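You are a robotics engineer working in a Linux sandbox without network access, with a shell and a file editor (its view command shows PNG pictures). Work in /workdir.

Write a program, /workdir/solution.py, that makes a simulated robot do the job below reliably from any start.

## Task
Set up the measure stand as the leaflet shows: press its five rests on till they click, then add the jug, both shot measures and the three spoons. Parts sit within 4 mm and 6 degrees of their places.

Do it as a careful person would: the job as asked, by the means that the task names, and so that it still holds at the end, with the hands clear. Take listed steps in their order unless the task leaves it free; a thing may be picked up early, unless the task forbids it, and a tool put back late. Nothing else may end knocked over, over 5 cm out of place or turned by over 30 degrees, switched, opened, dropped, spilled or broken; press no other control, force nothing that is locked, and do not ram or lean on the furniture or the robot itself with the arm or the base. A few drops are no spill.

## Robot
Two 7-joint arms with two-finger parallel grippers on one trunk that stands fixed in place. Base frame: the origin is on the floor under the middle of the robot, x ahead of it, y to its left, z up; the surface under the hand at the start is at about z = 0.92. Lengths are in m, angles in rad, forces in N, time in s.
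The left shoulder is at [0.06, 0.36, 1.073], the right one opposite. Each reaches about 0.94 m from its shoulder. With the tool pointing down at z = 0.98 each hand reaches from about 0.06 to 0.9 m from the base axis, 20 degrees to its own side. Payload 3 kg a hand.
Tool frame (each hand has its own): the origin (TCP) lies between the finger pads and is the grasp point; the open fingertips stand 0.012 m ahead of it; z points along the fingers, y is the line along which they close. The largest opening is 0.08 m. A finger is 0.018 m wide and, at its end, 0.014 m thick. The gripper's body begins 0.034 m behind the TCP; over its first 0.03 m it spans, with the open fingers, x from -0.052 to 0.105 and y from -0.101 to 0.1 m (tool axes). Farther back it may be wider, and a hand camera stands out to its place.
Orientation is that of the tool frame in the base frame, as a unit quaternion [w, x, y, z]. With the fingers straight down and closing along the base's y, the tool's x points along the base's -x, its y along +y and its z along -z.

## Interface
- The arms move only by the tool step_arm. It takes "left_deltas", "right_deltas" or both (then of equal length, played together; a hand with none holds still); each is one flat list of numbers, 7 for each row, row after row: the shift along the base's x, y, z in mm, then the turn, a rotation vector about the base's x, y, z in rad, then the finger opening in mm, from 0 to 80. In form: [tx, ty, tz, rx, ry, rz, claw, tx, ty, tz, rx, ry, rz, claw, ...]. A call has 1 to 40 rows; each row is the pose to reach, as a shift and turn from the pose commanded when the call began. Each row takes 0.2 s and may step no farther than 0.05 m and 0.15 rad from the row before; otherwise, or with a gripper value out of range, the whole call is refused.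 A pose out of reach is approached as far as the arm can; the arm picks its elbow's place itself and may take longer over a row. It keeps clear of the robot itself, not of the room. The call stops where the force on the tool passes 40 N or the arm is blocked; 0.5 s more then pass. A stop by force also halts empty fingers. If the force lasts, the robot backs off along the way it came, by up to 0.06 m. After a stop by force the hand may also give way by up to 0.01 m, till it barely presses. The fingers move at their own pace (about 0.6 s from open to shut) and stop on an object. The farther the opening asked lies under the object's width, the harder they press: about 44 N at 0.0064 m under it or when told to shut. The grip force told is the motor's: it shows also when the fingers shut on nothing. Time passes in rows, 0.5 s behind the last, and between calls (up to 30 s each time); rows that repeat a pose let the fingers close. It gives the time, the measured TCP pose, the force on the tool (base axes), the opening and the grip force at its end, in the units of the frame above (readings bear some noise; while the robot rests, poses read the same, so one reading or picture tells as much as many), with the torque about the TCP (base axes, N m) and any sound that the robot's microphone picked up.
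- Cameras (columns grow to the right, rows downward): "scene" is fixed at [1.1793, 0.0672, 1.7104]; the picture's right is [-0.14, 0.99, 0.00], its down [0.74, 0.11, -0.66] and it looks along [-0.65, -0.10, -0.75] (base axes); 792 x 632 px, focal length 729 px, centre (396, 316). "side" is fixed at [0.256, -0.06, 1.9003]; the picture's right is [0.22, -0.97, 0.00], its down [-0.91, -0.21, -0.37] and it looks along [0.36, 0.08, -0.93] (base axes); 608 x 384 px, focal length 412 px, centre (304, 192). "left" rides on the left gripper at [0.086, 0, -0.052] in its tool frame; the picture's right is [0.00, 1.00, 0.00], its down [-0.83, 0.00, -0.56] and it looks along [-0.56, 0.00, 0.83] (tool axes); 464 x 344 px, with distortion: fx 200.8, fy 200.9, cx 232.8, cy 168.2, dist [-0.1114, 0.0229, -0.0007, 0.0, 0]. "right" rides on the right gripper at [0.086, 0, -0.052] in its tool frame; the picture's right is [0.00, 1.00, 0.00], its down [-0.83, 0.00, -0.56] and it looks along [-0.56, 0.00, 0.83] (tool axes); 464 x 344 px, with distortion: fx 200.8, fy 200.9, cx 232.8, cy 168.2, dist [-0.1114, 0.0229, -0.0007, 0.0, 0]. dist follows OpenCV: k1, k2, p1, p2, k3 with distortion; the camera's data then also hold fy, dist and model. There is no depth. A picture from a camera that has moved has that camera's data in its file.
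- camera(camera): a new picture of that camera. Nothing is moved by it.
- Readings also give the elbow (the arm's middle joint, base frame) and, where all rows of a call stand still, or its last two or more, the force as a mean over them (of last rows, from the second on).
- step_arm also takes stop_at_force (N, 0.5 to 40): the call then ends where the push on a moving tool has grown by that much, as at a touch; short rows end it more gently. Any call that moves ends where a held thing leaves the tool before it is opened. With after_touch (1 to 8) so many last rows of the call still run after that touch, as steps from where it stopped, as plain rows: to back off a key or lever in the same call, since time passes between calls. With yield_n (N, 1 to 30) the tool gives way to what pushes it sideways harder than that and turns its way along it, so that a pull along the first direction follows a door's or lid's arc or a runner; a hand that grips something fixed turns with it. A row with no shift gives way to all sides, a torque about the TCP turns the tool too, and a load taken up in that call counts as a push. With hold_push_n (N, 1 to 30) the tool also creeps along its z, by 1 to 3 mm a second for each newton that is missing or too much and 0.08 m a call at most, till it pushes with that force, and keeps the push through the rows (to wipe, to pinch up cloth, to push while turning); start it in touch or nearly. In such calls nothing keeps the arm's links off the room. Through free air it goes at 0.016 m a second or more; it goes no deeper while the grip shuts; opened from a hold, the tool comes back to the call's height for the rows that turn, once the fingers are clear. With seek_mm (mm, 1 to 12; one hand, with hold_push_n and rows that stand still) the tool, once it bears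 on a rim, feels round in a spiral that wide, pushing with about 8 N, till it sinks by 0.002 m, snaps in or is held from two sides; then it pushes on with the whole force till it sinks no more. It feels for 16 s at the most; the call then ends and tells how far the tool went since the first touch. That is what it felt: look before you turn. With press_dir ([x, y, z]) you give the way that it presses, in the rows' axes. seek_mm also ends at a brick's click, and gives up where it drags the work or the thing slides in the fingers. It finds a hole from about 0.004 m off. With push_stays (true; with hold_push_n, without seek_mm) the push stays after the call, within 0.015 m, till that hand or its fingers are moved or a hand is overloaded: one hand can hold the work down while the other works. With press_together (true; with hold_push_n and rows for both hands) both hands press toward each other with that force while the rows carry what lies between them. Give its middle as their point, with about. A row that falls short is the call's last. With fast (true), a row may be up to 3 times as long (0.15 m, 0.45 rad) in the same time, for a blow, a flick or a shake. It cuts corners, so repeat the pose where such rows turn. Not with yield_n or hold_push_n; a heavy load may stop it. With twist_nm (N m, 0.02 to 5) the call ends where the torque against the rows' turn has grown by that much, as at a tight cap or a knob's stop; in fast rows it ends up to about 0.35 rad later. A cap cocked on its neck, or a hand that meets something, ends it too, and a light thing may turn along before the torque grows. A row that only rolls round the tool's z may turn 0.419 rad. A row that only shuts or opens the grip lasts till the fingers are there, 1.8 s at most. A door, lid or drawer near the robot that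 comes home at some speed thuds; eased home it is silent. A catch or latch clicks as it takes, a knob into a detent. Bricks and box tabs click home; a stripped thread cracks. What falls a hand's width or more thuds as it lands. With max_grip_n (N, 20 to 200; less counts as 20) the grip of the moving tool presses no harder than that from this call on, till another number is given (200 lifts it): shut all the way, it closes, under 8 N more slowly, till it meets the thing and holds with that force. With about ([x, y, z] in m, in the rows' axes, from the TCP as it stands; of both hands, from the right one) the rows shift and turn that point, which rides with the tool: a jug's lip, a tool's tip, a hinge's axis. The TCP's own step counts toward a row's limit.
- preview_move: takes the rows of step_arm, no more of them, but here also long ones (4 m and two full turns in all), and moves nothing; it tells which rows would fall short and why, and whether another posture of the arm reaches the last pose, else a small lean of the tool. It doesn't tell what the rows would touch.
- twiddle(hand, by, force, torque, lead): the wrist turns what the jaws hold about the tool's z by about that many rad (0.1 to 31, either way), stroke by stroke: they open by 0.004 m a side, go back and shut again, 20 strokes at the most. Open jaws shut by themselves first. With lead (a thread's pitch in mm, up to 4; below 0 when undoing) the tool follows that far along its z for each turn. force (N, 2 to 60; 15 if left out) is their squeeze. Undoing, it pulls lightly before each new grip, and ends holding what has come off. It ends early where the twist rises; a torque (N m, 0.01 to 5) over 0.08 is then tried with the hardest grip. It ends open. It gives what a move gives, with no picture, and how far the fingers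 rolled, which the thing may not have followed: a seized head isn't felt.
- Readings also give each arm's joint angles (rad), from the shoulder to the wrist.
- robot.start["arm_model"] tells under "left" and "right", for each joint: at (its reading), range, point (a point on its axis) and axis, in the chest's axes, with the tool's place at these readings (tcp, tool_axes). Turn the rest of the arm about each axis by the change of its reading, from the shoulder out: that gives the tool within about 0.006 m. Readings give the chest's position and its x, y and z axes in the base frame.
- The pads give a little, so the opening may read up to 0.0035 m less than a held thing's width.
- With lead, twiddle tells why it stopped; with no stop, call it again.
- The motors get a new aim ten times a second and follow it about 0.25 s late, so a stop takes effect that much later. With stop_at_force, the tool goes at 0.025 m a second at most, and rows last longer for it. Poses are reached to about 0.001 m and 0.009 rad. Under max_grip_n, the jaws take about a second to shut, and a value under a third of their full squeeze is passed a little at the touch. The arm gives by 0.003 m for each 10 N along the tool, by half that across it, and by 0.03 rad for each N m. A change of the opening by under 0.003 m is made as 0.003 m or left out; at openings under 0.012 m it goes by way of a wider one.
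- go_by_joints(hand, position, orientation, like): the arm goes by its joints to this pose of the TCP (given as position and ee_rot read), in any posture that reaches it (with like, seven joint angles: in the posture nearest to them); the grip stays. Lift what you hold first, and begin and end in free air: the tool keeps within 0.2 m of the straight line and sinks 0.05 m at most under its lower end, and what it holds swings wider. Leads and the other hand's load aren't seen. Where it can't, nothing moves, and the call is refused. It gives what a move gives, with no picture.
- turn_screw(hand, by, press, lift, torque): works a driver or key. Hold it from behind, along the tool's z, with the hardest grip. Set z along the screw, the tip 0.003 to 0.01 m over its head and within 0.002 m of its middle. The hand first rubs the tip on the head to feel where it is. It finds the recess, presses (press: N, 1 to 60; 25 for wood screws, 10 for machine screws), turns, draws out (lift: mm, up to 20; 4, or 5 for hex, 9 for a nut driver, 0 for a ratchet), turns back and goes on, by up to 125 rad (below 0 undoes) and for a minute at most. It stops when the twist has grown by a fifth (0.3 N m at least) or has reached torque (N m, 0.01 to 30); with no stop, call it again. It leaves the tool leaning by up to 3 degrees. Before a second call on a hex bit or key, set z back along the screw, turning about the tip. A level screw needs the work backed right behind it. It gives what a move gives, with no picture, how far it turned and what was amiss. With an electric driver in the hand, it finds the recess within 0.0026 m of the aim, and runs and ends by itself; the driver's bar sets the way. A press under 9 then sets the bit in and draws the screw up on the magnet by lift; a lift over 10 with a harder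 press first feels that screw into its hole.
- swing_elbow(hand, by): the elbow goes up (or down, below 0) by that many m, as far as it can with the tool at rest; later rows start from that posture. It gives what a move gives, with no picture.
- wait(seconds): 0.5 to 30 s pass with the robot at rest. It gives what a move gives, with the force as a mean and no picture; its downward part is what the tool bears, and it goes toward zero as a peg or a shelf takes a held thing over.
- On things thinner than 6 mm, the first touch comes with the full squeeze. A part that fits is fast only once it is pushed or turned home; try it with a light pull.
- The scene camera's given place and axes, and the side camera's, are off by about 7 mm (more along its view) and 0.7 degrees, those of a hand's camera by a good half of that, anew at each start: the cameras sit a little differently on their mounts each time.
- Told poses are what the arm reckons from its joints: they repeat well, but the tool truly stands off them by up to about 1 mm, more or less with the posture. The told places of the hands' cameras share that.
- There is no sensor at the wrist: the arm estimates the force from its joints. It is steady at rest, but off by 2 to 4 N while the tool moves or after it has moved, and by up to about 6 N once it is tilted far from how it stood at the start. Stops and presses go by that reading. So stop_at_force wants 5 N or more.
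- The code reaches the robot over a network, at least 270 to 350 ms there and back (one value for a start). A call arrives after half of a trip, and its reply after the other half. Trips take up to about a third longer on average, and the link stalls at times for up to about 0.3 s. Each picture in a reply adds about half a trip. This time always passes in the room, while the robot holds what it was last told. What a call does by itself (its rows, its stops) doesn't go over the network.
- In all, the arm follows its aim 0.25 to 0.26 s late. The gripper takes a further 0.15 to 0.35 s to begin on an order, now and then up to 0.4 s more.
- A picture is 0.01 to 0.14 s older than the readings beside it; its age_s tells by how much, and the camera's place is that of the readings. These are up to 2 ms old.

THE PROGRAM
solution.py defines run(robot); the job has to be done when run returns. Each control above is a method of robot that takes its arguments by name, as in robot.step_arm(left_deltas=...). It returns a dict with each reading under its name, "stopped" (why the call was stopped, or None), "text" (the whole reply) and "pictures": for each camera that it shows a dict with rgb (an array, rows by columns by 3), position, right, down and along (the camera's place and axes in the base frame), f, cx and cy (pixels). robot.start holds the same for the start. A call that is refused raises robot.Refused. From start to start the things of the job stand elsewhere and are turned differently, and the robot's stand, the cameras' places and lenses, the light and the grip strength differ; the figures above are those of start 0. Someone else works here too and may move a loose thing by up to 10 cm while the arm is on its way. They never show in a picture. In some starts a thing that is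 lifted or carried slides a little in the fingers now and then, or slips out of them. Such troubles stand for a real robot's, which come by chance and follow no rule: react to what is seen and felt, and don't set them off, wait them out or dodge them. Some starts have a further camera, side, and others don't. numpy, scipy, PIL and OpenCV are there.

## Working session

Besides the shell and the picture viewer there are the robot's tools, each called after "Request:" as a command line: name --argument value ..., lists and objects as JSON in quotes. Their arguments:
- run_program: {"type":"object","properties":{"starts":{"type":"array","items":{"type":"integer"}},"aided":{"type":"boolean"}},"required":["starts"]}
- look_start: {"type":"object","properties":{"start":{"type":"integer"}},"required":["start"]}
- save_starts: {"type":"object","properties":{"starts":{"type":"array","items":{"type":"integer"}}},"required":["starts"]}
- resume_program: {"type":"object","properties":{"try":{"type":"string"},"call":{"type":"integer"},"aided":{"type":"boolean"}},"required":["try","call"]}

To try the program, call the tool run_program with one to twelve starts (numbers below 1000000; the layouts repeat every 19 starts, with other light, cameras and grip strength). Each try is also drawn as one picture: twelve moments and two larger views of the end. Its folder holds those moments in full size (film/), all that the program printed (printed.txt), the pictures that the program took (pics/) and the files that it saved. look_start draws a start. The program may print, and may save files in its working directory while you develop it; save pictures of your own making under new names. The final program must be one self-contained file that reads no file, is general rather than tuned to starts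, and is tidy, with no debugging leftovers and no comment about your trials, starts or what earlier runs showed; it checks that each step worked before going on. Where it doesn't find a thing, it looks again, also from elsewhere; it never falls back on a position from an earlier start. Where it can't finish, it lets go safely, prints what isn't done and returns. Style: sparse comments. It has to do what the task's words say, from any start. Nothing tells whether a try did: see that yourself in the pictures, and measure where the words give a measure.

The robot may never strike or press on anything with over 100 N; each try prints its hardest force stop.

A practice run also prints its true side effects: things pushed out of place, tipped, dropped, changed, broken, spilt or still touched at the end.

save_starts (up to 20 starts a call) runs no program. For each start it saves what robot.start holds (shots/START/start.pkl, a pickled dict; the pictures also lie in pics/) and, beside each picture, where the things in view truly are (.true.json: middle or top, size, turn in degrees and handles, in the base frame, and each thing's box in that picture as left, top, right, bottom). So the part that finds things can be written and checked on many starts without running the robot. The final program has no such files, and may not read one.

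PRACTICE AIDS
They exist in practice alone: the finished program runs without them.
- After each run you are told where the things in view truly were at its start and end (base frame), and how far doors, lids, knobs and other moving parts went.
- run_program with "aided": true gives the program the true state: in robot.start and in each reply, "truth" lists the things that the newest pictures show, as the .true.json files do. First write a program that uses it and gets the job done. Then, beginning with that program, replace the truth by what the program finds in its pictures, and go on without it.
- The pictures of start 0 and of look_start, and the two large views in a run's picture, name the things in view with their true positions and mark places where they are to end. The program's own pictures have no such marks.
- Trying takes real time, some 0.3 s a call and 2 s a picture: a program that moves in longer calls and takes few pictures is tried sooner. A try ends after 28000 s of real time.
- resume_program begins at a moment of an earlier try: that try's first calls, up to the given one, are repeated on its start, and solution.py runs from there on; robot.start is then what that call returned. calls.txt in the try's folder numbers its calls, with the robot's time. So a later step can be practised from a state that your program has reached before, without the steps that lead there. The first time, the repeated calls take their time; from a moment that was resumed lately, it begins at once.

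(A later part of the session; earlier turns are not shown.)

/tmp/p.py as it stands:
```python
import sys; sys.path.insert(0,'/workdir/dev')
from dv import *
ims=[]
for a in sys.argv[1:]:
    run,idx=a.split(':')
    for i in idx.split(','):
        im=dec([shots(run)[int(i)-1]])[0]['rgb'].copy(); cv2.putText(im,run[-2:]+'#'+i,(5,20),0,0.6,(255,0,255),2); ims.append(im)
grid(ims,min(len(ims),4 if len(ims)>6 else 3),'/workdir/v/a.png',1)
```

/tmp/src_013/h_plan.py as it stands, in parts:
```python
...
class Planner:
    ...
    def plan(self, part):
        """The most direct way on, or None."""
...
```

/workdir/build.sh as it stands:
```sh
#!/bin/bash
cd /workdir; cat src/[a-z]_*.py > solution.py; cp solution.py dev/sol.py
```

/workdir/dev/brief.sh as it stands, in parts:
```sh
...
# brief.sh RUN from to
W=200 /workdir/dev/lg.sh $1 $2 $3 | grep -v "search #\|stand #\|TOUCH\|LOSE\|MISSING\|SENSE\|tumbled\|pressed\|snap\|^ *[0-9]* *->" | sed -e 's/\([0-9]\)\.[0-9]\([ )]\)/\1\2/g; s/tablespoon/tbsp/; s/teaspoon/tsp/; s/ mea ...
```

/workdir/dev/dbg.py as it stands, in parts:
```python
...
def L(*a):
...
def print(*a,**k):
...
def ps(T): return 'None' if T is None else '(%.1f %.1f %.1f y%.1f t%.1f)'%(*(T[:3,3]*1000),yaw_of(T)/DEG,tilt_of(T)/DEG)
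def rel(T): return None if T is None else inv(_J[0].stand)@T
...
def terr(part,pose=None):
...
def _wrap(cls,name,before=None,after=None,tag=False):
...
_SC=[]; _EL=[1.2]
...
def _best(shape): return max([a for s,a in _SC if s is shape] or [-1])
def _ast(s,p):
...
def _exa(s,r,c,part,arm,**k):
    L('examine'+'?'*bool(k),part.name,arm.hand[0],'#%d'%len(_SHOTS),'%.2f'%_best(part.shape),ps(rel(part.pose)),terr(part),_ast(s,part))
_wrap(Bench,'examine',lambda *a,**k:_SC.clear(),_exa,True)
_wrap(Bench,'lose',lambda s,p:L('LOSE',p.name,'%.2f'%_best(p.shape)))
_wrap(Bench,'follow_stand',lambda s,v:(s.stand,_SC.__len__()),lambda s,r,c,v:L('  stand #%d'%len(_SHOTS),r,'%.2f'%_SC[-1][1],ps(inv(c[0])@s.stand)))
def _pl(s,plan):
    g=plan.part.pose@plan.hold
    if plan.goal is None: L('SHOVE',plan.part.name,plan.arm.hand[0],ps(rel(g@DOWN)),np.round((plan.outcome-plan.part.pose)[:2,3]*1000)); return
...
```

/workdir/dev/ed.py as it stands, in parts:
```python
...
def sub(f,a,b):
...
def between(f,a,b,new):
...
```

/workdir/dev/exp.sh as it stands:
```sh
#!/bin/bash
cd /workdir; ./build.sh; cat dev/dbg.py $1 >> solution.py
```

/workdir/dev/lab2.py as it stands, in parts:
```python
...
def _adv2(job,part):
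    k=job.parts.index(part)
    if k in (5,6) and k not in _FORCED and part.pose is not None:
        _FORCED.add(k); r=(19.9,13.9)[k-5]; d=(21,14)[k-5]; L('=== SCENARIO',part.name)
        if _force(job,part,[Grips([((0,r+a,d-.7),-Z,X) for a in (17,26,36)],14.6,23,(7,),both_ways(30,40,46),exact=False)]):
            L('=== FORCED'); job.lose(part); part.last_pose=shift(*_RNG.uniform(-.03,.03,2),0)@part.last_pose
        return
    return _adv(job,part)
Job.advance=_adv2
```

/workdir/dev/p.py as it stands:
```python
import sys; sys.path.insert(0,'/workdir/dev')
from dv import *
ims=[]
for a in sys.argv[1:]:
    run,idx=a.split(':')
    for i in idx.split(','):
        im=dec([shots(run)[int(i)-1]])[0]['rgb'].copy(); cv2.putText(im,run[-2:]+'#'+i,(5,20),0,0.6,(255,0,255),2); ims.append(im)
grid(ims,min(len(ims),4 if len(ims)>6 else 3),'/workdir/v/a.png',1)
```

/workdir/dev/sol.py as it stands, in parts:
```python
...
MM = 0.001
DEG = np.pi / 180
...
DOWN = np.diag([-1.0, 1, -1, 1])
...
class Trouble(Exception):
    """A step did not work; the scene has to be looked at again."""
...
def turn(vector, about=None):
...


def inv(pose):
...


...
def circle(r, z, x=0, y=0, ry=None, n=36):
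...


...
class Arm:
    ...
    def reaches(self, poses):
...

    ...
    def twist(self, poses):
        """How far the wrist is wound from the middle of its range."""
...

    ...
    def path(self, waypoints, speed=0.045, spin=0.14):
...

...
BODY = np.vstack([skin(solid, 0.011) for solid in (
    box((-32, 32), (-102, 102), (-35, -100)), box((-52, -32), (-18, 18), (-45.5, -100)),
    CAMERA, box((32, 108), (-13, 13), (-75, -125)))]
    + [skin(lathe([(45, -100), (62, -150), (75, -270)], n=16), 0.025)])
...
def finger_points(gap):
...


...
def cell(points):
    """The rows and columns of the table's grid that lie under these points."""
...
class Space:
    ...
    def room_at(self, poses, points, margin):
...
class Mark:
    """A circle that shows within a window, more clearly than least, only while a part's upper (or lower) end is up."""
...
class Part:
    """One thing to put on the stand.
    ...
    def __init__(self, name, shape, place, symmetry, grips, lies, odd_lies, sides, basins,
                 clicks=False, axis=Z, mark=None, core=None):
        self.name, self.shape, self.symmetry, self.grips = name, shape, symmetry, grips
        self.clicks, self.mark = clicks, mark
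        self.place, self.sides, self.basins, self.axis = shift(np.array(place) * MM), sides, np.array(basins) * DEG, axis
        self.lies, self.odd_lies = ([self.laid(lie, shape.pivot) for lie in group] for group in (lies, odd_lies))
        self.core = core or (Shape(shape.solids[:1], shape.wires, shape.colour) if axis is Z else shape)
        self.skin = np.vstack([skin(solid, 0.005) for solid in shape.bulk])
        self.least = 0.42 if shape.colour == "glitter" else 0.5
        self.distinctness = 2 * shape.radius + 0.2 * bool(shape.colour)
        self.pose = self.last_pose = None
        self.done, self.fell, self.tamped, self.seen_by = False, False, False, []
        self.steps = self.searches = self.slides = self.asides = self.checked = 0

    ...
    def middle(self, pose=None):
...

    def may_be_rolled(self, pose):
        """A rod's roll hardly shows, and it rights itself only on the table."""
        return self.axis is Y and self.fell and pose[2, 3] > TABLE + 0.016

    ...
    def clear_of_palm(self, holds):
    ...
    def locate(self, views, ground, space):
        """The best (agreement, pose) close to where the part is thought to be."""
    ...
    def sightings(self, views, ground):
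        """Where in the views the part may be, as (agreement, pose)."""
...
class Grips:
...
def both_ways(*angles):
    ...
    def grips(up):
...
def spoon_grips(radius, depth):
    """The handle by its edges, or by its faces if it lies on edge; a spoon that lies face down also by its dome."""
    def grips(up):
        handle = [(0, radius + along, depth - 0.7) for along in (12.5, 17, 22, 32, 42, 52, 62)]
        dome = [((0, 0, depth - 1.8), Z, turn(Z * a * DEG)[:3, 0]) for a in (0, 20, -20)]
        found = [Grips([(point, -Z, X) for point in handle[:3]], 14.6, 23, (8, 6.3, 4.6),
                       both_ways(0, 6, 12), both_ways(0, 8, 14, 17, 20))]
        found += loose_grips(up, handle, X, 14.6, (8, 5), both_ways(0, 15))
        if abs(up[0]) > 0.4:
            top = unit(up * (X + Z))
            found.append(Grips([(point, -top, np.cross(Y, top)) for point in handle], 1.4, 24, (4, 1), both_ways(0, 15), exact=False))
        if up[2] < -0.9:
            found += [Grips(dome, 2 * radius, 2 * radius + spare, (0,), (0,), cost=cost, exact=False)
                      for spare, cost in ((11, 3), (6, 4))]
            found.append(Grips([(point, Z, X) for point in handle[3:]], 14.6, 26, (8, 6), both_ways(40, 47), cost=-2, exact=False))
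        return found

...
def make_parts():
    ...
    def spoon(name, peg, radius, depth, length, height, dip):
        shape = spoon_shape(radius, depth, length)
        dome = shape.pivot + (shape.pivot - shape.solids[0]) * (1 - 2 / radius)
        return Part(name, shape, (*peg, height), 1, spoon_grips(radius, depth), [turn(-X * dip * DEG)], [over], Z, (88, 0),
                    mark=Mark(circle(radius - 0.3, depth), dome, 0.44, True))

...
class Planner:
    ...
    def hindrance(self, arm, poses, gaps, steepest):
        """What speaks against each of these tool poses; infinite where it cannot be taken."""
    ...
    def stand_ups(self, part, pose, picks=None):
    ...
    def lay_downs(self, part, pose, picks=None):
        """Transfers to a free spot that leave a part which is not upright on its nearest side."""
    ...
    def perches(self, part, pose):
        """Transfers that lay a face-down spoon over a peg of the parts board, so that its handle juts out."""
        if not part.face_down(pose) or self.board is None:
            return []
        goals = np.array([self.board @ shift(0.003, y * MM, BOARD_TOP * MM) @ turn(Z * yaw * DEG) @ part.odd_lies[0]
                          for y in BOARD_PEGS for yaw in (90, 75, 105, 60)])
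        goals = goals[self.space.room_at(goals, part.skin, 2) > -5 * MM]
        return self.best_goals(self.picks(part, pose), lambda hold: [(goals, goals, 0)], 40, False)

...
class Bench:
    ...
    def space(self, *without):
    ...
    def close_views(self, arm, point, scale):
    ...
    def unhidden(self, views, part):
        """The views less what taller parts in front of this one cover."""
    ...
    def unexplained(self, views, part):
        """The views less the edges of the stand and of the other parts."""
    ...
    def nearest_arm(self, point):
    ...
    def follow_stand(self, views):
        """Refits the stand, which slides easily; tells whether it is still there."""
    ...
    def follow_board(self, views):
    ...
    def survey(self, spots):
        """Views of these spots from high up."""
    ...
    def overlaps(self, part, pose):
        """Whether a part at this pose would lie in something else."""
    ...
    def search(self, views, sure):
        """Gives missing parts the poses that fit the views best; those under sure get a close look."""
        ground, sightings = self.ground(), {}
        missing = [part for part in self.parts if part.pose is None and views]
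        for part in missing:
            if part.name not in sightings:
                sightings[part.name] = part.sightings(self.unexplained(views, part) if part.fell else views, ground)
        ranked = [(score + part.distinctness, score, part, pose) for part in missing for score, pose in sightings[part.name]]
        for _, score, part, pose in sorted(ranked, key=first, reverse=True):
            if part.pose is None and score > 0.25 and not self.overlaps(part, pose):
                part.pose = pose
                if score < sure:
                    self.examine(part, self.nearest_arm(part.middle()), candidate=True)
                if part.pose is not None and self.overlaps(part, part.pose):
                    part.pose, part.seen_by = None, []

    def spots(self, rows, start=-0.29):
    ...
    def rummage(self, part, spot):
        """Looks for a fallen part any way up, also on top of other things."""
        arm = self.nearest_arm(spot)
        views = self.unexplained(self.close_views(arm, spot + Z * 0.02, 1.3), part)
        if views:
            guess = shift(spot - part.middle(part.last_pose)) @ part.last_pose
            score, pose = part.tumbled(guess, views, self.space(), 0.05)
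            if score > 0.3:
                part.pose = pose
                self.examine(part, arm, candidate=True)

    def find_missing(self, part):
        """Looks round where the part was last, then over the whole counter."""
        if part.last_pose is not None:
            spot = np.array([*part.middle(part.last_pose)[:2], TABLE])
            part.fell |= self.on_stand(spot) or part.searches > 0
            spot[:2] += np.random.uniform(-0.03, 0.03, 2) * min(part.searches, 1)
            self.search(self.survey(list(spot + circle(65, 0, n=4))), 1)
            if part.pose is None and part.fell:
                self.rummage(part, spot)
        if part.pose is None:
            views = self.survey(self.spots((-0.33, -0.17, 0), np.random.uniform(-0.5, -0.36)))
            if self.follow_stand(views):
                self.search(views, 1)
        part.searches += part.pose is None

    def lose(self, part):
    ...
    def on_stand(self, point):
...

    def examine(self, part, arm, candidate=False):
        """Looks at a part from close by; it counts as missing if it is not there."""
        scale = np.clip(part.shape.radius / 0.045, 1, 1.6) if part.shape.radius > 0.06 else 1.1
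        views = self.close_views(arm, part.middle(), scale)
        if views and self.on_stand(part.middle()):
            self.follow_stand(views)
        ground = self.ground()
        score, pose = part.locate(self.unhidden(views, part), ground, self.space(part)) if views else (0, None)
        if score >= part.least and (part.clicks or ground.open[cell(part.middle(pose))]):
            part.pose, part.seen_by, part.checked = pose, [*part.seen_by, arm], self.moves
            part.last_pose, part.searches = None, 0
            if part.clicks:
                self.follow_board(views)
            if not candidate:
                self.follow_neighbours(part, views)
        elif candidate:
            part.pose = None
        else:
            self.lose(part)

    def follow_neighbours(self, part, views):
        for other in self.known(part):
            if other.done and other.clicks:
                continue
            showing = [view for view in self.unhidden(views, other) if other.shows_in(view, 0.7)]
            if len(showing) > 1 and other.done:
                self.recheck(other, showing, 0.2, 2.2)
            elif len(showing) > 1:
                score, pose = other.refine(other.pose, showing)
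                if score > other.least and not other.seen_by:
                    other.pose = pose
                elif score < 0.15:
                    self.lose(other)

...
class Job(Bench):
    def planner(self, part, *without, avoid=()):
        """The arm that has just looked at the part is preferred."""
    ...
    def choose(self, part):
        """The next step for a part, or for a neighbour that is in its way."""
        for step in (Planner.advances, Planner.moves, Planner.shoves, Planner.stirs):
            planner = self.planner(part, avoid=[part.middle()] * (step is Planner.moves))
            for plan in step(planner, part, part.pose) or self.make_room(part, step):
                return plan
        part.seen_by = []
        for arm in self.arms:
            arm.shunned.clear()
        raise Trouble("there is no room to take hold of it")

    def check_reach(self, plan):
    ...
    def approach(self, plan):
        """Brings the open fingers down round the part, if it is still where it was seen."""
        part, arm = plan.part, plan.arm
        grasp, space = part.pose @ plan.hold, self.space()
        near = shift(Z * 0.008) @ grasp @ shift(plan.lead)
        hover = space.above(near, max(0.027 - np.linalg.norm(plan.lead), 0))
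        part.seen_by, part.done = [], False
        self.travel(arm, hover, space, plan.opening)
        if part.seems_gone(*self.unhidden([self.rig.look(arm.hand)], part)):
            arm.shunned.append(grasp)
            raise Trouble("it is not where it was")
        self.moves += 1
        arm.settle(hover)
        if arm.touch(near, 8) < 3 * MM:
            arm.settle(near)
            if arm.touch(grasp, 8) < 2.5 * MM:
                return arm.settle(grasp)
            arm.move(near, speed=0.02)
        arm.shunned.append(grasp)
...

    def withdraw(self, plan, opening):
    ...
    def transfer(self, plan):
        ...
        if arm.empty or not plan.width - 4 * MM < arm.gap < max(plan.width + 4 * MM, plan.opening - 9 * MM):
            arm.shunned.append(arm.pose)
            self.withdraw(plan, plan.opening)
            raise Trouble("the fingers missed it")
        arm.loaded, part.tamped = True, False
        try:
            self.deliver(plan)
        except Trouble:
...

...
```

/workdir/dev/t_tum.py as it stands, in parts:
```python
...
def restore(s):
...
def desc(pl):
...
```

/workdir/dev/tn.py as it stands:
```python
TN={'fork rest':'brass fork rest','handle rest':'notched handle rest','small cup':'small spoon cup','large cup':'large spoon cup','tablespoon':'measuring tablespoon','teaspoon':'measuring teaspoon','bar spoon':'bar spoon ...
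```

```bash
cd /workdir && export OMP_NUM_THREADS=1 && cat dev/ed.py && cat > /tmp/e1.py <<'EOF'
import sys; sys.path.insert(0,'/workdir/dev')
from ed import *
sub('g_parts','''        return Part(name, shape, (*peg, height), 1, spoon_grips(radius, depth), [turn(-X * dip * DEG)], [over], Z, (88, 0),
                    mark=Mark(circle(radius - 0.3, depth), dome, 0.44, True))''','''        on_edge = [turn(-X * 0.65 * dip * DEG) @ turn(Y * roll * DEG) for roll in (71, -71)]
        return Part(name, shape, (*peg, height), 1, spoon_grips(radius, depth), [turn(-X * dip * DEG)], [over, *on_edge],
                    Z, (88, 0), mark=Mark(circle(radius - 0.3, depth), dome, 0.44, True))''')
sub('g_parts','''        self.done, self.fell, self.tamped, self.seen_by = False, False, False, []
''','''        self.done = self.fell = self.tamped = False
        self.seen_by, self.hunches, self.misses = [], [], []
''')
sub('g_parts','''    def may_be_rolled(self, pose):''','''    def doubt(self, pose):
        """What speaks against a fallen part being where the hand has failed to find it."""
        return 0.07 * self.fell * sum(np.linalg.norm(self.middle(pose) - spot) < 0.06 for spot in self.misses)

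    def may_be_rolled(self, pose):''')
sub('i_bench','''                part.pose = pose
                if score < sure:
                    self.examine(part, self.nearest_arm(part.middle()), candidate=True)
                if part.pose is not None and self.overlaps(part, part.pose):
                    part.pose, part.seen_by = None, []
''','''                if score < sure:
                    self.consider(part, pose)
                else:
                    part.pose = pose
''')
sub('i_bench','''        arm = self.nearest_arm(spot)
        views = self.unexplained(self.close_views(arm, spot + Z * 0.02, 1.3), part)''','''        views = self.unexplained(self.close_views(self.nearest_arm(spot), spot + Z * 0.02, 1.3), part)''')
sub('i_bench','''                part.pose = pose
                self.examine(part, arm, candidate=True)
''','''                self.consider(part, pose, anywhere=True)
''')
sub('i_bench','''        if part.pose is None:
            views = self.survey(self.spots((-0.33''','''        if part.pose is None and (part.misses or not part.hunches):
            views = self.survey(self.spots((-0.33''')
sub('i_bench','''        part.searches += part.pose is None
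''','''        if part.pose is None and part.hunches:
            part.pose = max(part.hunches, key=first)[1]
        elif part.pose is None:
            part.searches, part.misses = part.searches + 1, []
        part.hunches = []
''')
between('i_bench','    def examine(self, part, arm, candidate=False):','    def follow_neighbours(','''    def scrutinize(self, part, arm):
        """Looks at a part from close by: (agreement, pose, views)."""
        scale = np.clip(part.shape.radius / 0.045, 1, 1.6) if part.shape.radius > 0.06 else 1.1
        views = self.close_views(arm, part.middle(), scale)
        if not views:
            return 0, part.pose, views
        if self.on_stand(part.middle()):
            self.follow_stand(views)
        ground = self.ground()
        score, pose = part.locate(self.unhidden(views, part), ground, self.space(part))
        possible = part.clicks or ground.open[cell(part.middle(pose))]
        return score * possible - part.doubt(pose), pose, views

    def accept(self, part, pose, arm, views):
        part.pose, part.seen_by, part.checked = pose, [*part.seen_by, arm], self.moves
        part.last_pose, part.searches, part.hunches = None, 0, []
        if part.clicks:
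            self.follow_board(views)

    def examine(self, part, arm):
        """Finds a part's exact pose; it counts as missing if it is not there."""
        score, pose, views = self.scrutinize(part, arm)
        if score < part.least:
            return self.lose(part)
        self.accept(part, pose, arm, views)
        self.follow_neighbours(part, views)

    def consider(self, part, pose, anywhere=False):
        """Checks a sighting of a missing part. For one that fell, a middling match is only kept in mind."""
        part.pose, arm = pose, self.nearest_arm(part.middle(pose))
        score, pose, views = self.scrutinize(part, arm)
        part.pose = None
        if score >= part.least and (anywhere or not self.overlaps(part, pose)):
            if part.fell and score < part.least + 0.16:
                part.hunches.append((score, pose))
            else:
                self.accept(part, pose, arm, views)

''')
sub('j_job','''        part.seen_by = []
        for arm in self.arms:
            arm.shunned.clear()
''','''        part.seen_by = []
        part.misses.append(part.middle())
        for arm in self.arms:
            arm.shunned.clear()
''')
sub('j_job','''            arm.shunned.append(grasp)
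            raise Trouble("it is not where it was")''','''            arm.shunned.append(grasp)
            part.misses.append(part.middle())
            raise Trouble("it is not where it was")''')
sub('j_job','''            arm.shunned.append(arm.pose)
            self.withdraw(plan, plan.opening)
            raise Trouble("the fingers missed it")
        arm.loaded, part.tamped = True, False
''','''            arm.shunned.append(arm.pose)
            part.misses.append(part.middle())
            self.withdraw(plan, plan.opening)
            raise Trouble("the fingers missed it")
        arm.loaded, part.tamped, part.misses = True, False, []
''')
EOF
python3 /tmp/e1.py && ./build.sh && grep -n "teaspoon" runs/019_start80/log.txt | grep -n "examine\|MOVE" | sed -e 's/\([0-9]\)\.[0-9]\([ )]\)/\1\2/g' | cut -c1-140 | sed -n 8,40p
```

```text
def _p(f): return '/workdir/'+(f if '.' in f else 'src/'+f+'.py')
def sub(f,a,b):
    f=_p(f); s=open(f).read(); assert s.count(a)==1,(f,a,s.count(a)); open(f,'w').write(s.replace(a,b))
def between(f,a,b,new):
    f=_p(f); s=open(f).read(); i=s.index(a); k=s.index(b,i) if b else len(s); open(f,'w').write(s[:i]+new+s[k:])
17:101:1051 examine teaspoon r #135 0.77 (-171 5 20 y-119 t177) err[0, 0, -3] ty-28 tt177 
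18:102:1051 MOVE teaspoon r c5 (-171 5 20 y131 t2) -> (-170 6 19 y130 t0) w28/39 r0
20:106:1102 examine teaspoon r #140 0.80 (-170 5 20 y-119 t176) err[0, -1, -3] ty-29 tt177 
21:107:1102 MOVE teaspoon r c5 (-170 5 20 y130 t3) -> (-170 6 19 y130 t0) w28/39 r0
23:111:1157 examine teaspoon r #145 0.77 (-171 5 20 y-120 t176) err[0, 0, -2] ty-29 tt177 
24:112:1157 MOVE teaspoon r c5 (-171 5 20 y130 t3) -> (-170 6 19 y130 t0) w28/39 r0
26:116:1217 examine teaspoon r #150 0.76 (-171 6 20 y-122 t177) err[1, 0, -1] ty-32 tt177 
27:117:1217 MOVE teaspoon r c5 (-171 6 20 y128 t2) -> (-170 6 19 y130 t0) w28/39 r0
29:120:1273 examine teaspoon r #155 0.76 (-170 7 20 y-120 t176) err[0, 0, -2] ty-30 tt175 
30:121:1273 MOVE teaspoon r c5 (-170 7 20 y130 t3) -> (-170 6 19 y130 t0) w28/39 r0
32:125:1327 examine teaspoon r #160 0.78 (-171 5 21 y-120 t175) err[0, 0, -2] ty-30 tt175 
33:126:1327 MOVE teaspoon r c6 (-171 5 20 y130 t4) -> (-170 6 19 y130 t0) w28/34 r0
35:130:1384 examine teaspoon r #165 0.79 (-171 5 21 y-120 t175) err[0, 0, -2] ty-30 tt175 
36:131:1384 MOVE teaspoon r c6 (-171 5 20 y130 t4) -> (-170 6 19 y130 t0) w28/34 r0
38:135:1437 examine teaspoon r #170 0.76 (-171 7 20 y-120 t177) err[0, 0, -2] ty-31 tt175 
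39:136:1437 MOVE teaspoon r c5 (-171 7 20 y130 t2) -> (-170 6 19 y130 t0) w28/39 r0
41:140:1491 examine teaspoon r #175 0.78 (-170 5 21 y-120 t175) err[0, 0, -2] ty-30 tt175 
42:141:1491 MOVE teaspoon r c6 (-170 5 20 y130 t4) -> (-170 6 19 y130 t0) w28/34 r0
44:144:1543 examine teaspoon r #180 0.79 (-171 5 21 y-120 t175) err[0, 0, -2] ty-31 tt175 
45:145:1543 MOVE teaspoon r c6 (-171 5 20 y129 t4) -> (-170 6 19 y130 t0) w28/34 r0
47:149:1597 examine teaspoon r #185 0.81 (-171 5 21 y-120 t175) err[0, 0, -3] ty-30 tt175 
48:150:1597 MOVE teaspoon r c7 (-171 5 21 y130 t5) -> (-170 6 19 y130 t0) w28/39 r0
50:155:1653 examine teaspoon r #190 0.76 (-170 6 20 y-119 t177) err[0, 0, -2] ty-29 tt175 
51:156:1653 MOVE teaspoon r c25 (-228 37 14 y151 t36) -> (-295 191 81 y121 t67) w15/27 r88
54:159:1697 examine teaspoon r #195 0.64 (-305 205 8 y-119 t74) err[0, 0, 0] ty154 tt74 
55:160:1697 MOVE teaspoon r c5 (-277 177 19 y154 t10) -> (-298 196 26 y116 t28) w1/24 r44
57:162:1740 examine teaspoon r #200 0.77 (-295 239 1 y-171 t10) err[-1, 0, 0] ty97 tt9 
59:167:1786 examine teaspoon r #205 0.79 (-9 -136 31 y-0 t1) err[0, 0, 0] ty-91 tt0 astray 1 1.8
```

```bash
cd /workdir && export OMP_NUM_THREADS=1 && cat > /tmp/t1.py <<'EOF'
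import sys; sys.path.insert(0,'/workdir/dev')
from t_tum import *
V=views('019_start80',[135]); j=restore(V[0].s); part=j.parts[6]; part.fell=True
print(ps(inv(j.stand)@part.pose), part.pose[2,:3].round(3), 'board',ps(inv(j.stand)@j.board))
pl=j.planner(part)
fam=part.grips(part.pose[2,:3])
g=fam[-1]
for arm in j.arms:
    P=part.pose@g.poses
    c=pl.hindrance(arm,P,(g.width,g.opening),60)
    f=np.vstack([finger_points(x) for x in (g.width,g.opening)])
    for i in range(len(P)):
        if abs(arm.twist(P[i]))<2.7 and arm.reaches(P[i]):
            print(arm.hand,i,ps(inv(j.stand)@P[i]@DOWN),'c%.1f'%c[i],'fing %.1f body %.1f'%(pl.space.room_at(P[i:i+1],f,0)[0]*1000,pl.space.room_at(P[i:i+1],BODY,2)[0]*1000),part.clear_of_palm(g.poses[i:i+1]))
print([desc(p) for p in pl.stand_ups(part,part.pose)])
print([desc(p) for p in pl.lay_downs(part,part.pose)])
EOF
python3 /tmp/t1.py; python3 dev/p.py 019_start80:132,133,134
```

```text
[-170.6    6.    20. ] yaw -22.6 tilt 179.8 [ 0.002  0.005 -1.   ] board [-173.3 -129.    -1.9] yaw 0.2 tilt 0.2
right 0 [-210.5   28.8   13.8] yaw 150.3 tilt 39.9 cinf fing -0.9 body -32.7 [ True]
right 1 [-210.5   28.8   13.8] yaw -29.7 tilt 39.9 cinf fing -0.9 body -32.7 [ True]
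right 2 [-210.5   28.8   13.8] yaw 150.1 tilt 40.1 cinf fing -0.9 body -41.2 [False]
right 3 [-210.5   28.8   13.8] yaw -29.9 tilt 40.1 cinf fing -0.9 body -41.2 [False]
right 4 [-210.5   28.8   13.5] yaw 150.1 tilt 47.1 cinf fing -0.9 body -37.8 [False]
right 5 [-210.5   28.8   13.5] yaw -29.9 tilt 47.1 cinf fing -0.9 body -37.8 [False]
right 6 [-210.5   28.8   13.5] yaw 150.3 tilt 46.9 cinf fing -0.9 body -26.0 [ True]
right 7 [-210.5   28.8   13.5] yaw -29.7 tilt 46.9 cinf fing -0.9 body -27.0 [ True]
right 8 [-210.5   28.8   15.8] yaw 150.3 tilt 39.9 cinf fing 1.1 body -30.7 [ True]
right 9 [-210.5   28.8   15.8] yaw -29.7 tilt 39.9 cinf fing 1.1 body -30.7 [ True]
right 10 [-210.5   28.8   15.8] yaw 150.1 tilt 40.1 cinf fing 1.1 body -39.2 [False]
right 11 [-210.5   28.8   15.8] yaw -29.9 tilt 40.1 cinf fing 1.1 body -39.2 [False]
right 12 [-210.5   28.8   15.5] yaw 150.1 tilt 47.1 cinf fing 1.1 body -35.8 [False]
right 13 [-210.5   28.8   15.5] yaw -29.9 tilt 47.1 cinf fing 1.1 body -35.8 [False]
right 14 [-210.5   28.8   15.5] yaw 150.3 tilt 46.9 cinf fing 1.1 body -24.0 [ True]
right 15 [-210.5   28.8   15.5] yaw -29.7 tilt 46.9 cinf fing 1.1 body -25.0 [ True]
right 16 [-219.2   33.8   13.8] yaw 150.3 tilt 39.9 cinf fing -0.9 body -24.5 [ True]
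right 17 [-219.2   33.8   13.8] yaw -29.7 tilt 39.9 cinf fing -0.9 body -24.5 [ True]
right 18 [-219.2   33.8   13.8] yaw 150.1 tilt 40.1 cinf fing -0.8 body -49.4 [False]
right 19 [-219.2   33.8   13.8] yaw -29.9 tilt 40.1 cinf fing -0.8 body -49.4 [False]
right 20 [-219.2   33.8   13.6] yaw 150.1 tilt 47.1 cinf fing -0.8 body -48.0 [False]
right 21 [-219.2   33.8   13.6] yaw -29.9 tilt 47.1 cinf fing -0.8 body -48.0 [False]
right 22 [-219.2   33.8   13.6] yaw 150.3 tilt 46.9 cinf fing -0.9 body -18.9 [ True]
right 23 [-219.2   33.8   13.6] yaw -29.7 tilt 46.9 cinf fing -0.9 body -25.8 [ True]
right 24 [-219.2   33.8   15.8] yaw 150.3 tilt 39.9 cinf fing 1.1 body -22.5 [ True]
right 25 [-219.2   33.8   15.8] yaw -29.7 tilt 39.9 cinf fing 1.1 body -22.5 [ True]
right 26 [-219.2   33.8   15.8] yaw 150.1 tilt 40.1 cinf fing 1.2 body -47.4 [ True]
right 27 [-219.2   33.8   15.8] yaw -29.9 tilt 40.1 cinf fing 1.2 body -47.4 [ True]
right 28 [-219.2   33.8   15.6] yaw 150.1 tilt 47.1 cinf fing 1.2 body -46.0 [False]
right 29 [-219.2   33.8   15.6] yaw -29.9 tilt 47.1 cinf fing 1.2 body -46.0 [False]
right 30 [-219.2   33.8   15.6] yaw 150.3 tilt 46.9 cinf fing 1.1 body -16.9 [ True]
right 31 [-219.2   33.8   15.6] yaw -29.7 tilt 46.9 cinf fing 1.1 body -23.8 [ True]
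right 32 [-227.9   38.8   13.8] yaw 150.3 tilt 39.9 cinf fing -0.8 body 16.0 [ True]
right 33 [-227.9   38.8   13.8] yaw -29.7 tilt 39.9 cinf fing -0.8 body -16.3 [ True]
right 34 [-227.9   38.8   13.8] yaw 150.1 tilt 40.1 cinf fing -0.8 body -55.6 [False]
right 35 [-227.9   38.8   13.8] yaw -29.9 tilt 40.1 cinf fing -0.8 body -57.6 [False]
right 36 [-227.9   38.8   13.6] yaw 150.1 tilt 47.1 cinf fing -0.8 body -61.3 [False]
right 37 [-227.9   38.8   13.6] yaw -29.9 tilt 47.1 cinf fing -0.8 body -63.6 [False]
right 38 [-227.9   38.8   13.6] yaw 150.3 tilt 46.9 cinf fing -0.8 body 7.3 [ True]
right 39 [-227.9   38.8   13.6] yaw -29.7 tilt 46.9 cinf fing -0.8 body -25.8 [ True]
right 40 [-227.8   38.8   15.8] yaw 150.3 tilt 39.9 c8.7 fing 1.2 body 18.0 [ True]
right 41 [-227.8   38.8   15.8] yaw -29.7 tilt 39.9 cinf fing 1.2 body -14.3 [ True]
right 42 [-227.8   38.8   15.8] yaw 150.1 tilt 40.1 cinf fing 1.2 body -53.6 [False]
right 43 [-227.8   38.8   15.8] yaw -29.9 tilt 40.1 cinf fing 1.2 body -55.6 [False]
right 44 [-227.8   38.8   15.6] yaw 150.1 tilt 47.1 cinf fing 1.2 body -59.3 [False]
right 45 [-227.8   38.8   15.6] yaw -29.9 tilt 47.1 cinf fing 1.2 body -61.6 [False]
right 46 [-227.8   38.8   15.6] yaw 150.3 tilt 46.9 c7.9 fing 1.2 body 9.3 [ True]
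right 47 [-227.8   38.8   15.6] yaw -29.7 tilt 46.9 cinf fing 1.2 body -23.8 [ True]
right 48 [-236.5   43.7   13.8] yaw 150.3 tilt 39.9 cinf fing -0.8 body 16.0 [ True]
right 49 [-236.5   43.7   13.8] yaw -29.7 tilt 39.9 cinf fing -0.8 body -13.1 [ True]
right 50 [-236.5   43.7   13.8] yaw 150.1 tilt 40.1 cinf fing -0.7 body -57.6 [False]
right 51 [-236.5   43.7   13.8] yaw -29.9 tilt 40.1 cinf fing -0.7 body -57.6 [False]
right 52 [-236.5   43.7   13.6] yaw 150.1 tilt 47.1 cinf fing -0.7 body -63.6 [False]
right 53 [-236.5   43.7   13.6] yaw -29.9 tilt 47.1 cinf fing -0.7 body -63.6 [False]
right 54 [-236.5   43.7   13.6] yaw 150.3 tilt 46.9 cinf fing -0.8 body 7.4 [ True]
right 55 [-236.5   43.7   13.6] yaw -29.7 tilt 46.9 cinf fing -0.8 body -25.7 [ True]
right 56 [-236.5   43.7   15.8] yaw 150.3 tilt 39.9 c4.7 fing 1.2 body 18.0 [ True]
right 57 [-236.5   43.7   15.8] yaw -29.7 tilt 39.9 cinf fing 1.2 body -11.1 [ True]
right 58 [-236.5   43.7   15.8] yaw 150.1 tilt 40.1 cinf fing 1.3 body -55.6 [False]
right 59 [-236.5   43.7   15.8] yaw -29.9 tilt 40.1 cinf fing 1.3 body -55.6 [False]
right 60 [-236.5   43.7   15.6] yaw 150.1 tilt 47.1 cinf fing 1.3 body -61.6 [False]
right 61 [-236.5   43.7   15.6] yaw -29.9 tilt 47.1 cinf fing 1.3 body -61.6 [False]
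right 62 [-236.5   43.7   15.6] yaw 150.3 tilt 46.9 c4.9 fing 1.2 body 9.4 [ True]
right 63 [-236.5   43.7   15.6] yaw -29.7 tilt 46.9 cinf fing 1.2 body -23.7 [ True]
left 0 [-210.5   28.8   13.8] yaw 150.3 tilt 39.9 cinf fing -0.9 body -32.7 [ True]
left 1 [-210.5   28.8   13.8] yaw -29.7 tilt 39.9 cinf fing -0.9 body -32.7 [ True]
left 2 [-210.5   28.8   13.8] yaw 150.1 tilt 40.1 cinf fing -0.9 body -41.2 [False]
left 3 [-210.5   28.8   13.8] yaw -29.9 tilt 40.1 cinf fing -0.9 body -41.2 [False]
left 4 [-210.5   28.8   13.5] yaw 150.1 tilt 47.1 cinf fing -0.9 body -37.8 [False]
left 5 [-210.5   28.8   13.5] yaw -29.9 tilt 47.1 cinf fing -0.9 body -37.8 [False]
left 6 [-210.5   28.8   13.5] yaw 150.3 tilt 46.9 cinf fing -0.9 body -26.0 [ True]
left 7 [-210.5   28.8   13.5] yaw -29.7 tilt 46.9 cinf fing -0.9 body -27.0 [ True]
left 8 [-210.5   28.8   15.8] yaw 150.3 tilt 39.9 cinf fing 1.1 body -30.7 [ True]
left 9 [-210.5   28.8   15.8] yaw -29.7 tilt 39.9 cinf fing 1.1 body -30.7 [ True]
left 10 [-210.5   28.8   15.8] yaw 150.1 tilt 40.1 cinf fing 1.1 body -39.2 [False]
left 11 [-210.5   28.8   15.8] yaw -29.9 tilt 40.1 cinf fing 1.1 body -39.2 [False]
left 12 [-210.5   28.8   15.5] yaw 150.1 tilt 47.1 cinf fing 1.1 body -35.8 [False]
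left 13 [-210.5   28.8   15.5] yaw -29.9 tilt 47.1 cinf fing 1.1 body -35.8 [False]
left 14 [-210.5   28.8   15.5] yaw 150.3 tilt 46.9 cinf fing 1.1 body -24.0 [ True]
left 15 [-210.5   28.8   15.5] yaw -29.7 tilt 46.9 cinf fing 1.1 body -25.0 [ True]
left 16 [-219.2   33.8   13.8] yaw 150.3 tilt 39.9 cinf fing -0.9 body -24.5 [ True]
left 17 [-219.2   33.8   13.8] yaw -29.7 tilt 39.9 cinf fing -0.9 body -24.5 [ True]
left 18 [-219.2   33.8   13.8] yaw 150.1 tilt 40.1 cinf fing -0.8 body -49.4 [False]
left 19 [-219.2   33.8   13.8] yaw -29.9 tilt 40.1 cinf fing -0.8 body -49.4 [False]
left 20 [-219.2   33.8   13.6] yaw 150.1 tilt 47.1 cinf fing -0.8 body -48.0 [False]
left 21 [-219.2   33.8   13.6] yaw -29.9 tilt 47.1 cinf fing -0.8 body -48.0 [False]
left 22 [-219.2   33.8   13.6] yaw 150.3 tilt 46.9 cinf fing -0.9 body -18.9 [ True]
left 23 [-219.2   33.8   13.6] yaw -29.7 tilt 46.9 cinf fing -0.9 body -25.8 [ True]
left 24 [-219.2   33.8   15.8] yaw 150.3 tilt 39.9 cinf fing 1.1 body -22.5 [ True]
left 25 [-219.2   33.8   15.8] yaw -29.7 tilt 39.9 cinf fing 1.1 body -22.5 [ True]
left 26 [-219.2   33.8   15.8] yaw 150.1 tilt 40.1 cinf fing 1.2 body -47.4 [ True]
left 27 [-219.2   33.8   15.8] yaw -29.9 tilt 40.1 cinf fing 1.2 body -47.4 [ True]
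left 28 [-219.2   33.8   15.6] yaw 150.1 tilt 47.1 cinf fing 1.2 body -46.0 [False]
left 29 [-219.2   33.8   15.6] yaw -29.9 tilt 47.1 cinf fing 1.2 body -46.0 [False]
left 30 [-219.2   33.8   15.6] yaw 150.3 tilt 46.9 cinf fing 1.1 body -16.9 [ True]
left 31 [-219.2   33.8   15.6] yaw -29.7 tilt 46.9 cinf fing 1.1 body -23.8 [ True]
left 32 [-227.9   38.8   13.8] yaw 150.3 tilt 39.9 cinf fing -0.8 body 16.0 [ True]
left 33 [-227.9   38.8   13.8] yaw -29.7 tilt 39.9 cinf fing -0.8 body -16.3 [ True]
left 34 [-227.9   38.8   13.8] yaw 150.1 tilt 40.1 cinf fing -0.8 body -55.6 [False]
left 35 [-227.9   38.8   13.8] yaw -29.9 tilt 40.1 cinf fing -0.8 body -57.6 [False]
left 36 [-227.9   38.8   13.6] yaw 150.1 tilt 47.1 cinf fing -0.8 body -61.3 [False]
left 37 [-227.9   38.8   13.6] yaw -29.9 tilt 47.1 cinf fing -0.8 body -63.6 [False]
left 38 [-227.9   38.8   13.6] yaw 150.3 tilt 46.9 cinf fing -0.8 body 7.3 [ True]
left 39 [-227.9   38.8   13.6] yaw -29.7 tilt 46.9 cinf fing -0.8 body -25.8 [ True]
left 40 [-227.8   38.8   15.8] yaw 150.3 tilt 39.9 c8.9 fing 1.2 body 18.0 [ True]
left 41 [-227.8   38.8   15.8] yaw -29.7 tilt 39.9 cinf fing 1.2 body -14.3 [ True]
left 42 [-227.8   38.8   15.8] yaw 150.1 tilt 40.1 cinf fing 1.2 body -53.6 [False]
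left 43 [-227.8   38.8   15.8] yaw -29.9 tilt 40.1 cinf fing 1.2 body -55.6 [False]
left 44 [-227.8   38.8   15.6] yaw 150.1 tilt 47.1 cinf fing 1.2 body -59.3 [False]
left 45 [-227.8   38.8   15.6] yaw -29.9 tilt 47.1 cinf fing 1.2 body -61.6 [False]
left 46 [-227.8   38.8   15.6] yaw 150.3 tilt 46.9 c8.2 fing 1.2 body 9.3 [ True]
left 47 [-227.8   38.8   15.6] yaw -29.7 tilt 46.9 cinf fing 1.2 body -23.8 [ True]
left 48 [-236.5   43.7   13.8] yaw 150.3 tilt 39.9 cinf fing -0.8 body 16.0 [ True]
left 49 [-236.5   43.7   13.8] yaw -29.7 tilt 39.9 cinf fing -0.8 body -13.1 [ True]
left 50 [-236.5   43.7   13.8] yaw 150.1 tilt 40.1 cinf fing -0.7 body -57.6 [False]
left 51 [-236.5   43.7   13.8] yaw -29.9 tilt 40.1 cinf fing -0.7 body -57.6 [False]
left 52 [-236.5   43.7   13.6] yaw 150.1 tilt 47.1 cinf fing -0.7 body -63.6 [False]
left 53 [-236.5   43.7   13.6] yaw -29.9 tilt 47.1 cinf fing -0.7 body -63.6 [False]
left 54 [-236.5   43.7   13.6] yaw 150.3 tilt 46.9 cinf fing -0.8 body 7.4 [ True]
left 55 [-236.5   43.7   13.6] yaw -29.7 tilt 46.9 cinf fing -0.8 body -25.7 [ True]
left 56 [-236.5   43.7   15.8] yaw 150.3 tilt 39.9 c4.9 fing 1.2 body 18.0 [ True]
left 57 [-236.5   43.7   15.8] yaw -29.7 tilt 39.9 cinf fing 1.2 body -11.1 [ True]
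left 58 [-236.5   43.7   15.8] yaw 150.1 tilt 40.1 cinf fing 1.3 body -55.6 [False]
left 59 [-236.5   43.7   15.8] yaw -29.9 tilt 40.1 cinf fing 1.3 body -55.6 [False]
left 60 [-236.5   43.7   15.6] yaw 150.1 tilt 47.1 cinf fing 1.3 body -61.6 [False]
left 61 [-236.5   43.7   15.6] yaw -29.9 tilt 47.1 cinf fing 1.3 body -61.6 [False]
left 62 [-236.5   43.7   15.6] yaw 150.3 tilt 46.9 c5.2 fing 1.2 body 9.4 [ True]
left 63 [-236.5   43.7   15.6] yaw -29.7 tilt 46.9 cinf fing 1.2 body -23.7 [ True]
['teaspoon Mr(16.8 w14 l46>67 r74)', 'teaspoon Mr(17.0 w14 l46>67 r74)', 'teaspoon Mr(17.1 w14 l46>67 r74)', 'teaspoon Ml(17.5 w14 l46>67 r74)', 'teaspoon Ml(17.6 w14 l46>67 r74)', 'teaspoon Mr(17.8 w14 l46>67 r74)', 'teaspoon Mr(17.8 w14 l46>67 r74)', 'teaspoon Mr(18.1 w14 l46>67 r74)', 'teaspoon Ml(18.5 w14 l46>67 r74)', 'teaspoon Ml(18.6 w14 l46>67 r74)', 'teaspoon Mr(18.9 w14 l46>67 r74)', 'teaspoon Mr(18.9 w14 l46>67 r74)', 'teaspoon Mr(18.9 w14 l46>67 r74)', 'teaspoon Ml(19.4 w14 l46>67 r74)', 'teaspoon Ml(19.5 w14 l46>67 r74)', 'teaspoon Mr(19.9 w14 l46>67 r74)', 'teaspoon Mr(20.1 w14 l46>67 r74)', 'teaspoon Mr(20.1 w14 l46>67 r74)', 'teaspoon Ml(20.2 w14 l46>67 r74)', 'teaspoon Ml(20.6 w14 l46>67 r74)', 'teaspoon Ml(20.7 w14 l46>67 r74)']
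['teaspoon Ml(4.3 w27 l0>0 r0)', 'teaspoon Ml(4.3 w27 l0>0 r0)', 'teaspoon Ml(4.8 w27 l0>0 r0)', 'teaspoon Ml(4.9 w27 l0>0 r0)', 'teaspoon Ml(5.3 w27 l0>0 r0)', 'teaspoon Ml(5.3 w27 l0>0 r0)', 'teaspoon Ml(5.4 w27 l0>0 r0)', 'teaspoon Mr(5.7 w27 l0>0 r0)', 'teaspoon Ml(5.7 w27 l0>0 r0)', 'teaspoon Ml(5.9 w27 l0>0 r0)', 'teaspoon Ml(6.3 w27 l0>0 r0)', 'teaspoon Ml(6.4 w27 l0>0 r0)', 'teaspoon Ml(6.4 w27 l0>0 r0)', 'teaspoon Mr(6.5 w27 l0>0 r0)', 'teaspoon Ml(6.7 w27 l0>0 r0)', 'teaspoon Ml(6.9 w27 l0>0 r0)', 'teaspoon Ml(7.2 w27 l0>0 r0)', 'teaspoon Ml(7.2 w27 l0>0 r0)', 'teaspoon Ml(7.3 w27 l0>0 r0)', 'teaspoon Mr(7.4 w27 l0>0 r0)', 'teaspoon Ml(7.8 w27 l0>0 r0)', 'teaspoon Ml(7.8 w27 l0>0 r0)', 'teaspoon Ml(8.5 w27 l0>0 r0)', 'teaspoon Mr(8.6 w27 l0>0 r0)']
```

View /workdir/v/a.png

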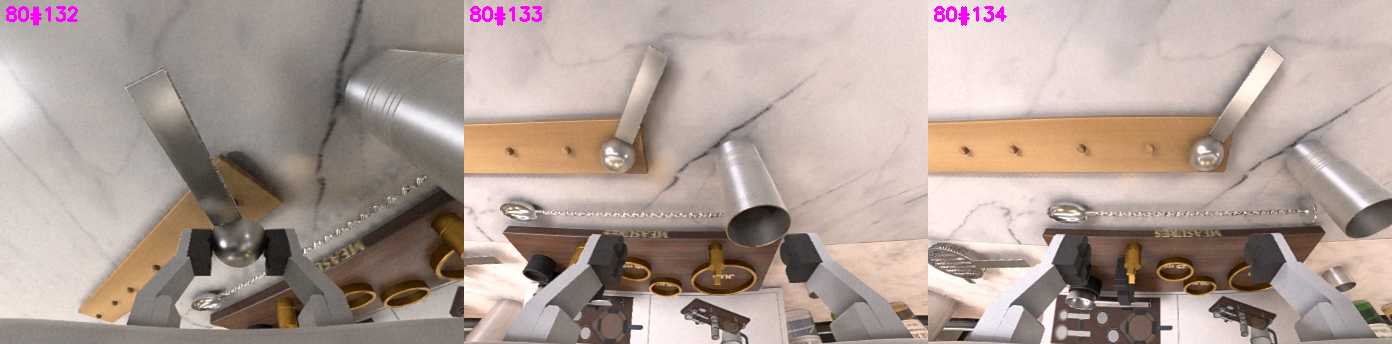

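```bash
cd /workdir && export OMP_NUM_THREADS=1 && cat > /tmp/e1.py <<'EOF'
import sys; sys.path.insert(0,'/workdir/dev')
from ed import *
sub('g_parts','14.6, 26, (8, 6), both_ways(40, 47), cost=-2','14.6, 26, (8, 6, 4.5, 3.3), both_ways(40, 47), cost=-2')
sub('h_plan','''        goals = goals[self.space.room_at(goals, part.skin, 2) > -5 * MM]
''','''        elsewhere = np.linalg.norm((goals - pose)[:, :3, 3], axis=1) > 0.01
        goals = goals[elsewhere & (self.space.room_at(goals, part.skin, 2) > -5 * MM)]
''')
sub('dev/dbg.py','''_wrap(Bench,'examine',lambda *a,**k:_SC.clear(),_exa,True)
''','''_wrap(Bench,'examine',lambda *a,**k:_SC.clear(),_exa,True)
_LAST=[None]
_wrap(Bench,'scrutinize',None,lambda s,r,c,*a:_LAST.__setitem__(0,r))
_wrap(Bench,'consider',lambda *a,**k:_SC.clear(),lambda s,r,c,p,pose,**k:L('examine?',p.name,'#%d'%len(_SHOTS),'%.2f'%_LAST[0][0],ps(rel(_LAST[0][1])),terr(p,_LAST[0][1]),'TAKEN' if p.pose is not None else 'h%d'%len(p.hunches)),True)
''')
sub('dev/dbg.py',"'%.2f'%_best(part.shape),ps(rel(part.pose)),terr(part),_ast(s,part))","'%.2f'%_LAST[0][0],ps(rel(part.pose)),terr(part),_ast(s,part))")
sub('dev/lab2.py',"L('=== FORCED'); job.lose(part); part.last_pose","L('=== FORCED')\n            if part.pose is None: return\n            job.lose(part); part.last_pose")
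EOF
python3 /tmp/e1.py && ./build.sh && python3 dev/t_perch.py "[('019_start80',6,[132,133,134]),('019_start80',6,[152,153,154]),('019_start80',6,[182,183,184])]"
cat > /tmp/t2.py <<'EOF'
import sys; sys.path.insert(0,'/workdir/dev')
from t_tum import *
V=views('019_start83',[157,158,159,160]); j=restore(V[0].s); part=j.parts[5]; part.fell=True
print([v.s['tag'] for v in V])
t=[t for s in V for t in s.s['truth'] if t['name']==TN[part.name]][0]; print(t)
t0=time.time()
for sc,pose in part.sightings(j.unexplained(V,part),j.ground()):
    print('%.2f'%sc,ps(inv(j.stand)@pose),np.round((part.middle(pose)-t['centre'])*1000))
print(time.time()-t0)
EOF
python3 /tmp/t2.py
```

```text
019_start80 teaspoon 0.32 [ 43. 243.   6.] tilt 148/179 roll 0.34
     teaspoon Ml(13.1 w14 l27>68 r74) [-313.2  207.     0.8] yaw -68.7 tilt 9.0 5s
     teaspoon Fr(1.7 w14 l3>6 r0) [  -9.8 -135.    30.2] yaw 0.0 tilt 0.0 0s
019_start80 teaspoon 0.78 [  1.   1. -27.] tilt 176/179 roll 0.00
     teaspoon Mr(23.1 w14 l44>61 r88) [-317.9  230.8    0.7] yaw -149.8 tilt 9.0 1s
     teaspoon Fr(3.8 w14 l3>6 r0) [  -9.8 -135.    30.2] yaw 0.0 tilt 0.0 0s
019_start80 teaspoon 0.79 [ -1.  -1. -30.] tilt 175/178 roll -0.00
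     teaspoon Ml(7.5 w27 l5>0 r0) [-170.5  -39.    20. ] yaw -22.6 tilt 179.8 15s
     teaspoon Mr(14.7 w14 l46>67 r74) [-317.   231.3    0.7] yaw -151.5 tilt 9.0 2s
     teaspoon Fr(3.8 w14 l3>6 r0) [  -9.8 -135.    30.2] yaw 0.0 tilt 0.0 0s
['approach:tablespoon', 'find_missing:tablespoon', 'find_missing:tablespoon', 'find_missing:tablespoon']
{'name': 'measuring tablespoon', 'centre': [0.326, 0.054, 0.925], 'size': [0.111, 0.039, 0.021], 'yaw': -27.0, 'tilt': 12, 'foot_top_z': [0.903, 0.946]}
0.59 [-225.    15.4   12.2] yaw -172.0 tilt 62.1 [  97. -219.    7.]
0.56 [-229.1  -58.3   10.9] yaw -18.9 tilt 57.7 [  97. -225.    3.]
0.51 [-225.9    0.8    9.8] yaw -172.1 tilt 59.7 [  95. -233.    4.]
0.58 [-231.   -84.5   12.4] yaw -19.3 tilt 58.7 [  95. -251.    4.]
0.48 [-97.8 147.6  10.9] yaw -167.2 tilt 62.6 [227. -86.   5.]
0.52 [-226.5  -21.7    8.9] yaw -169.7 tilt 58.4 [  95. -256.    3.]
10.304028034210205
```

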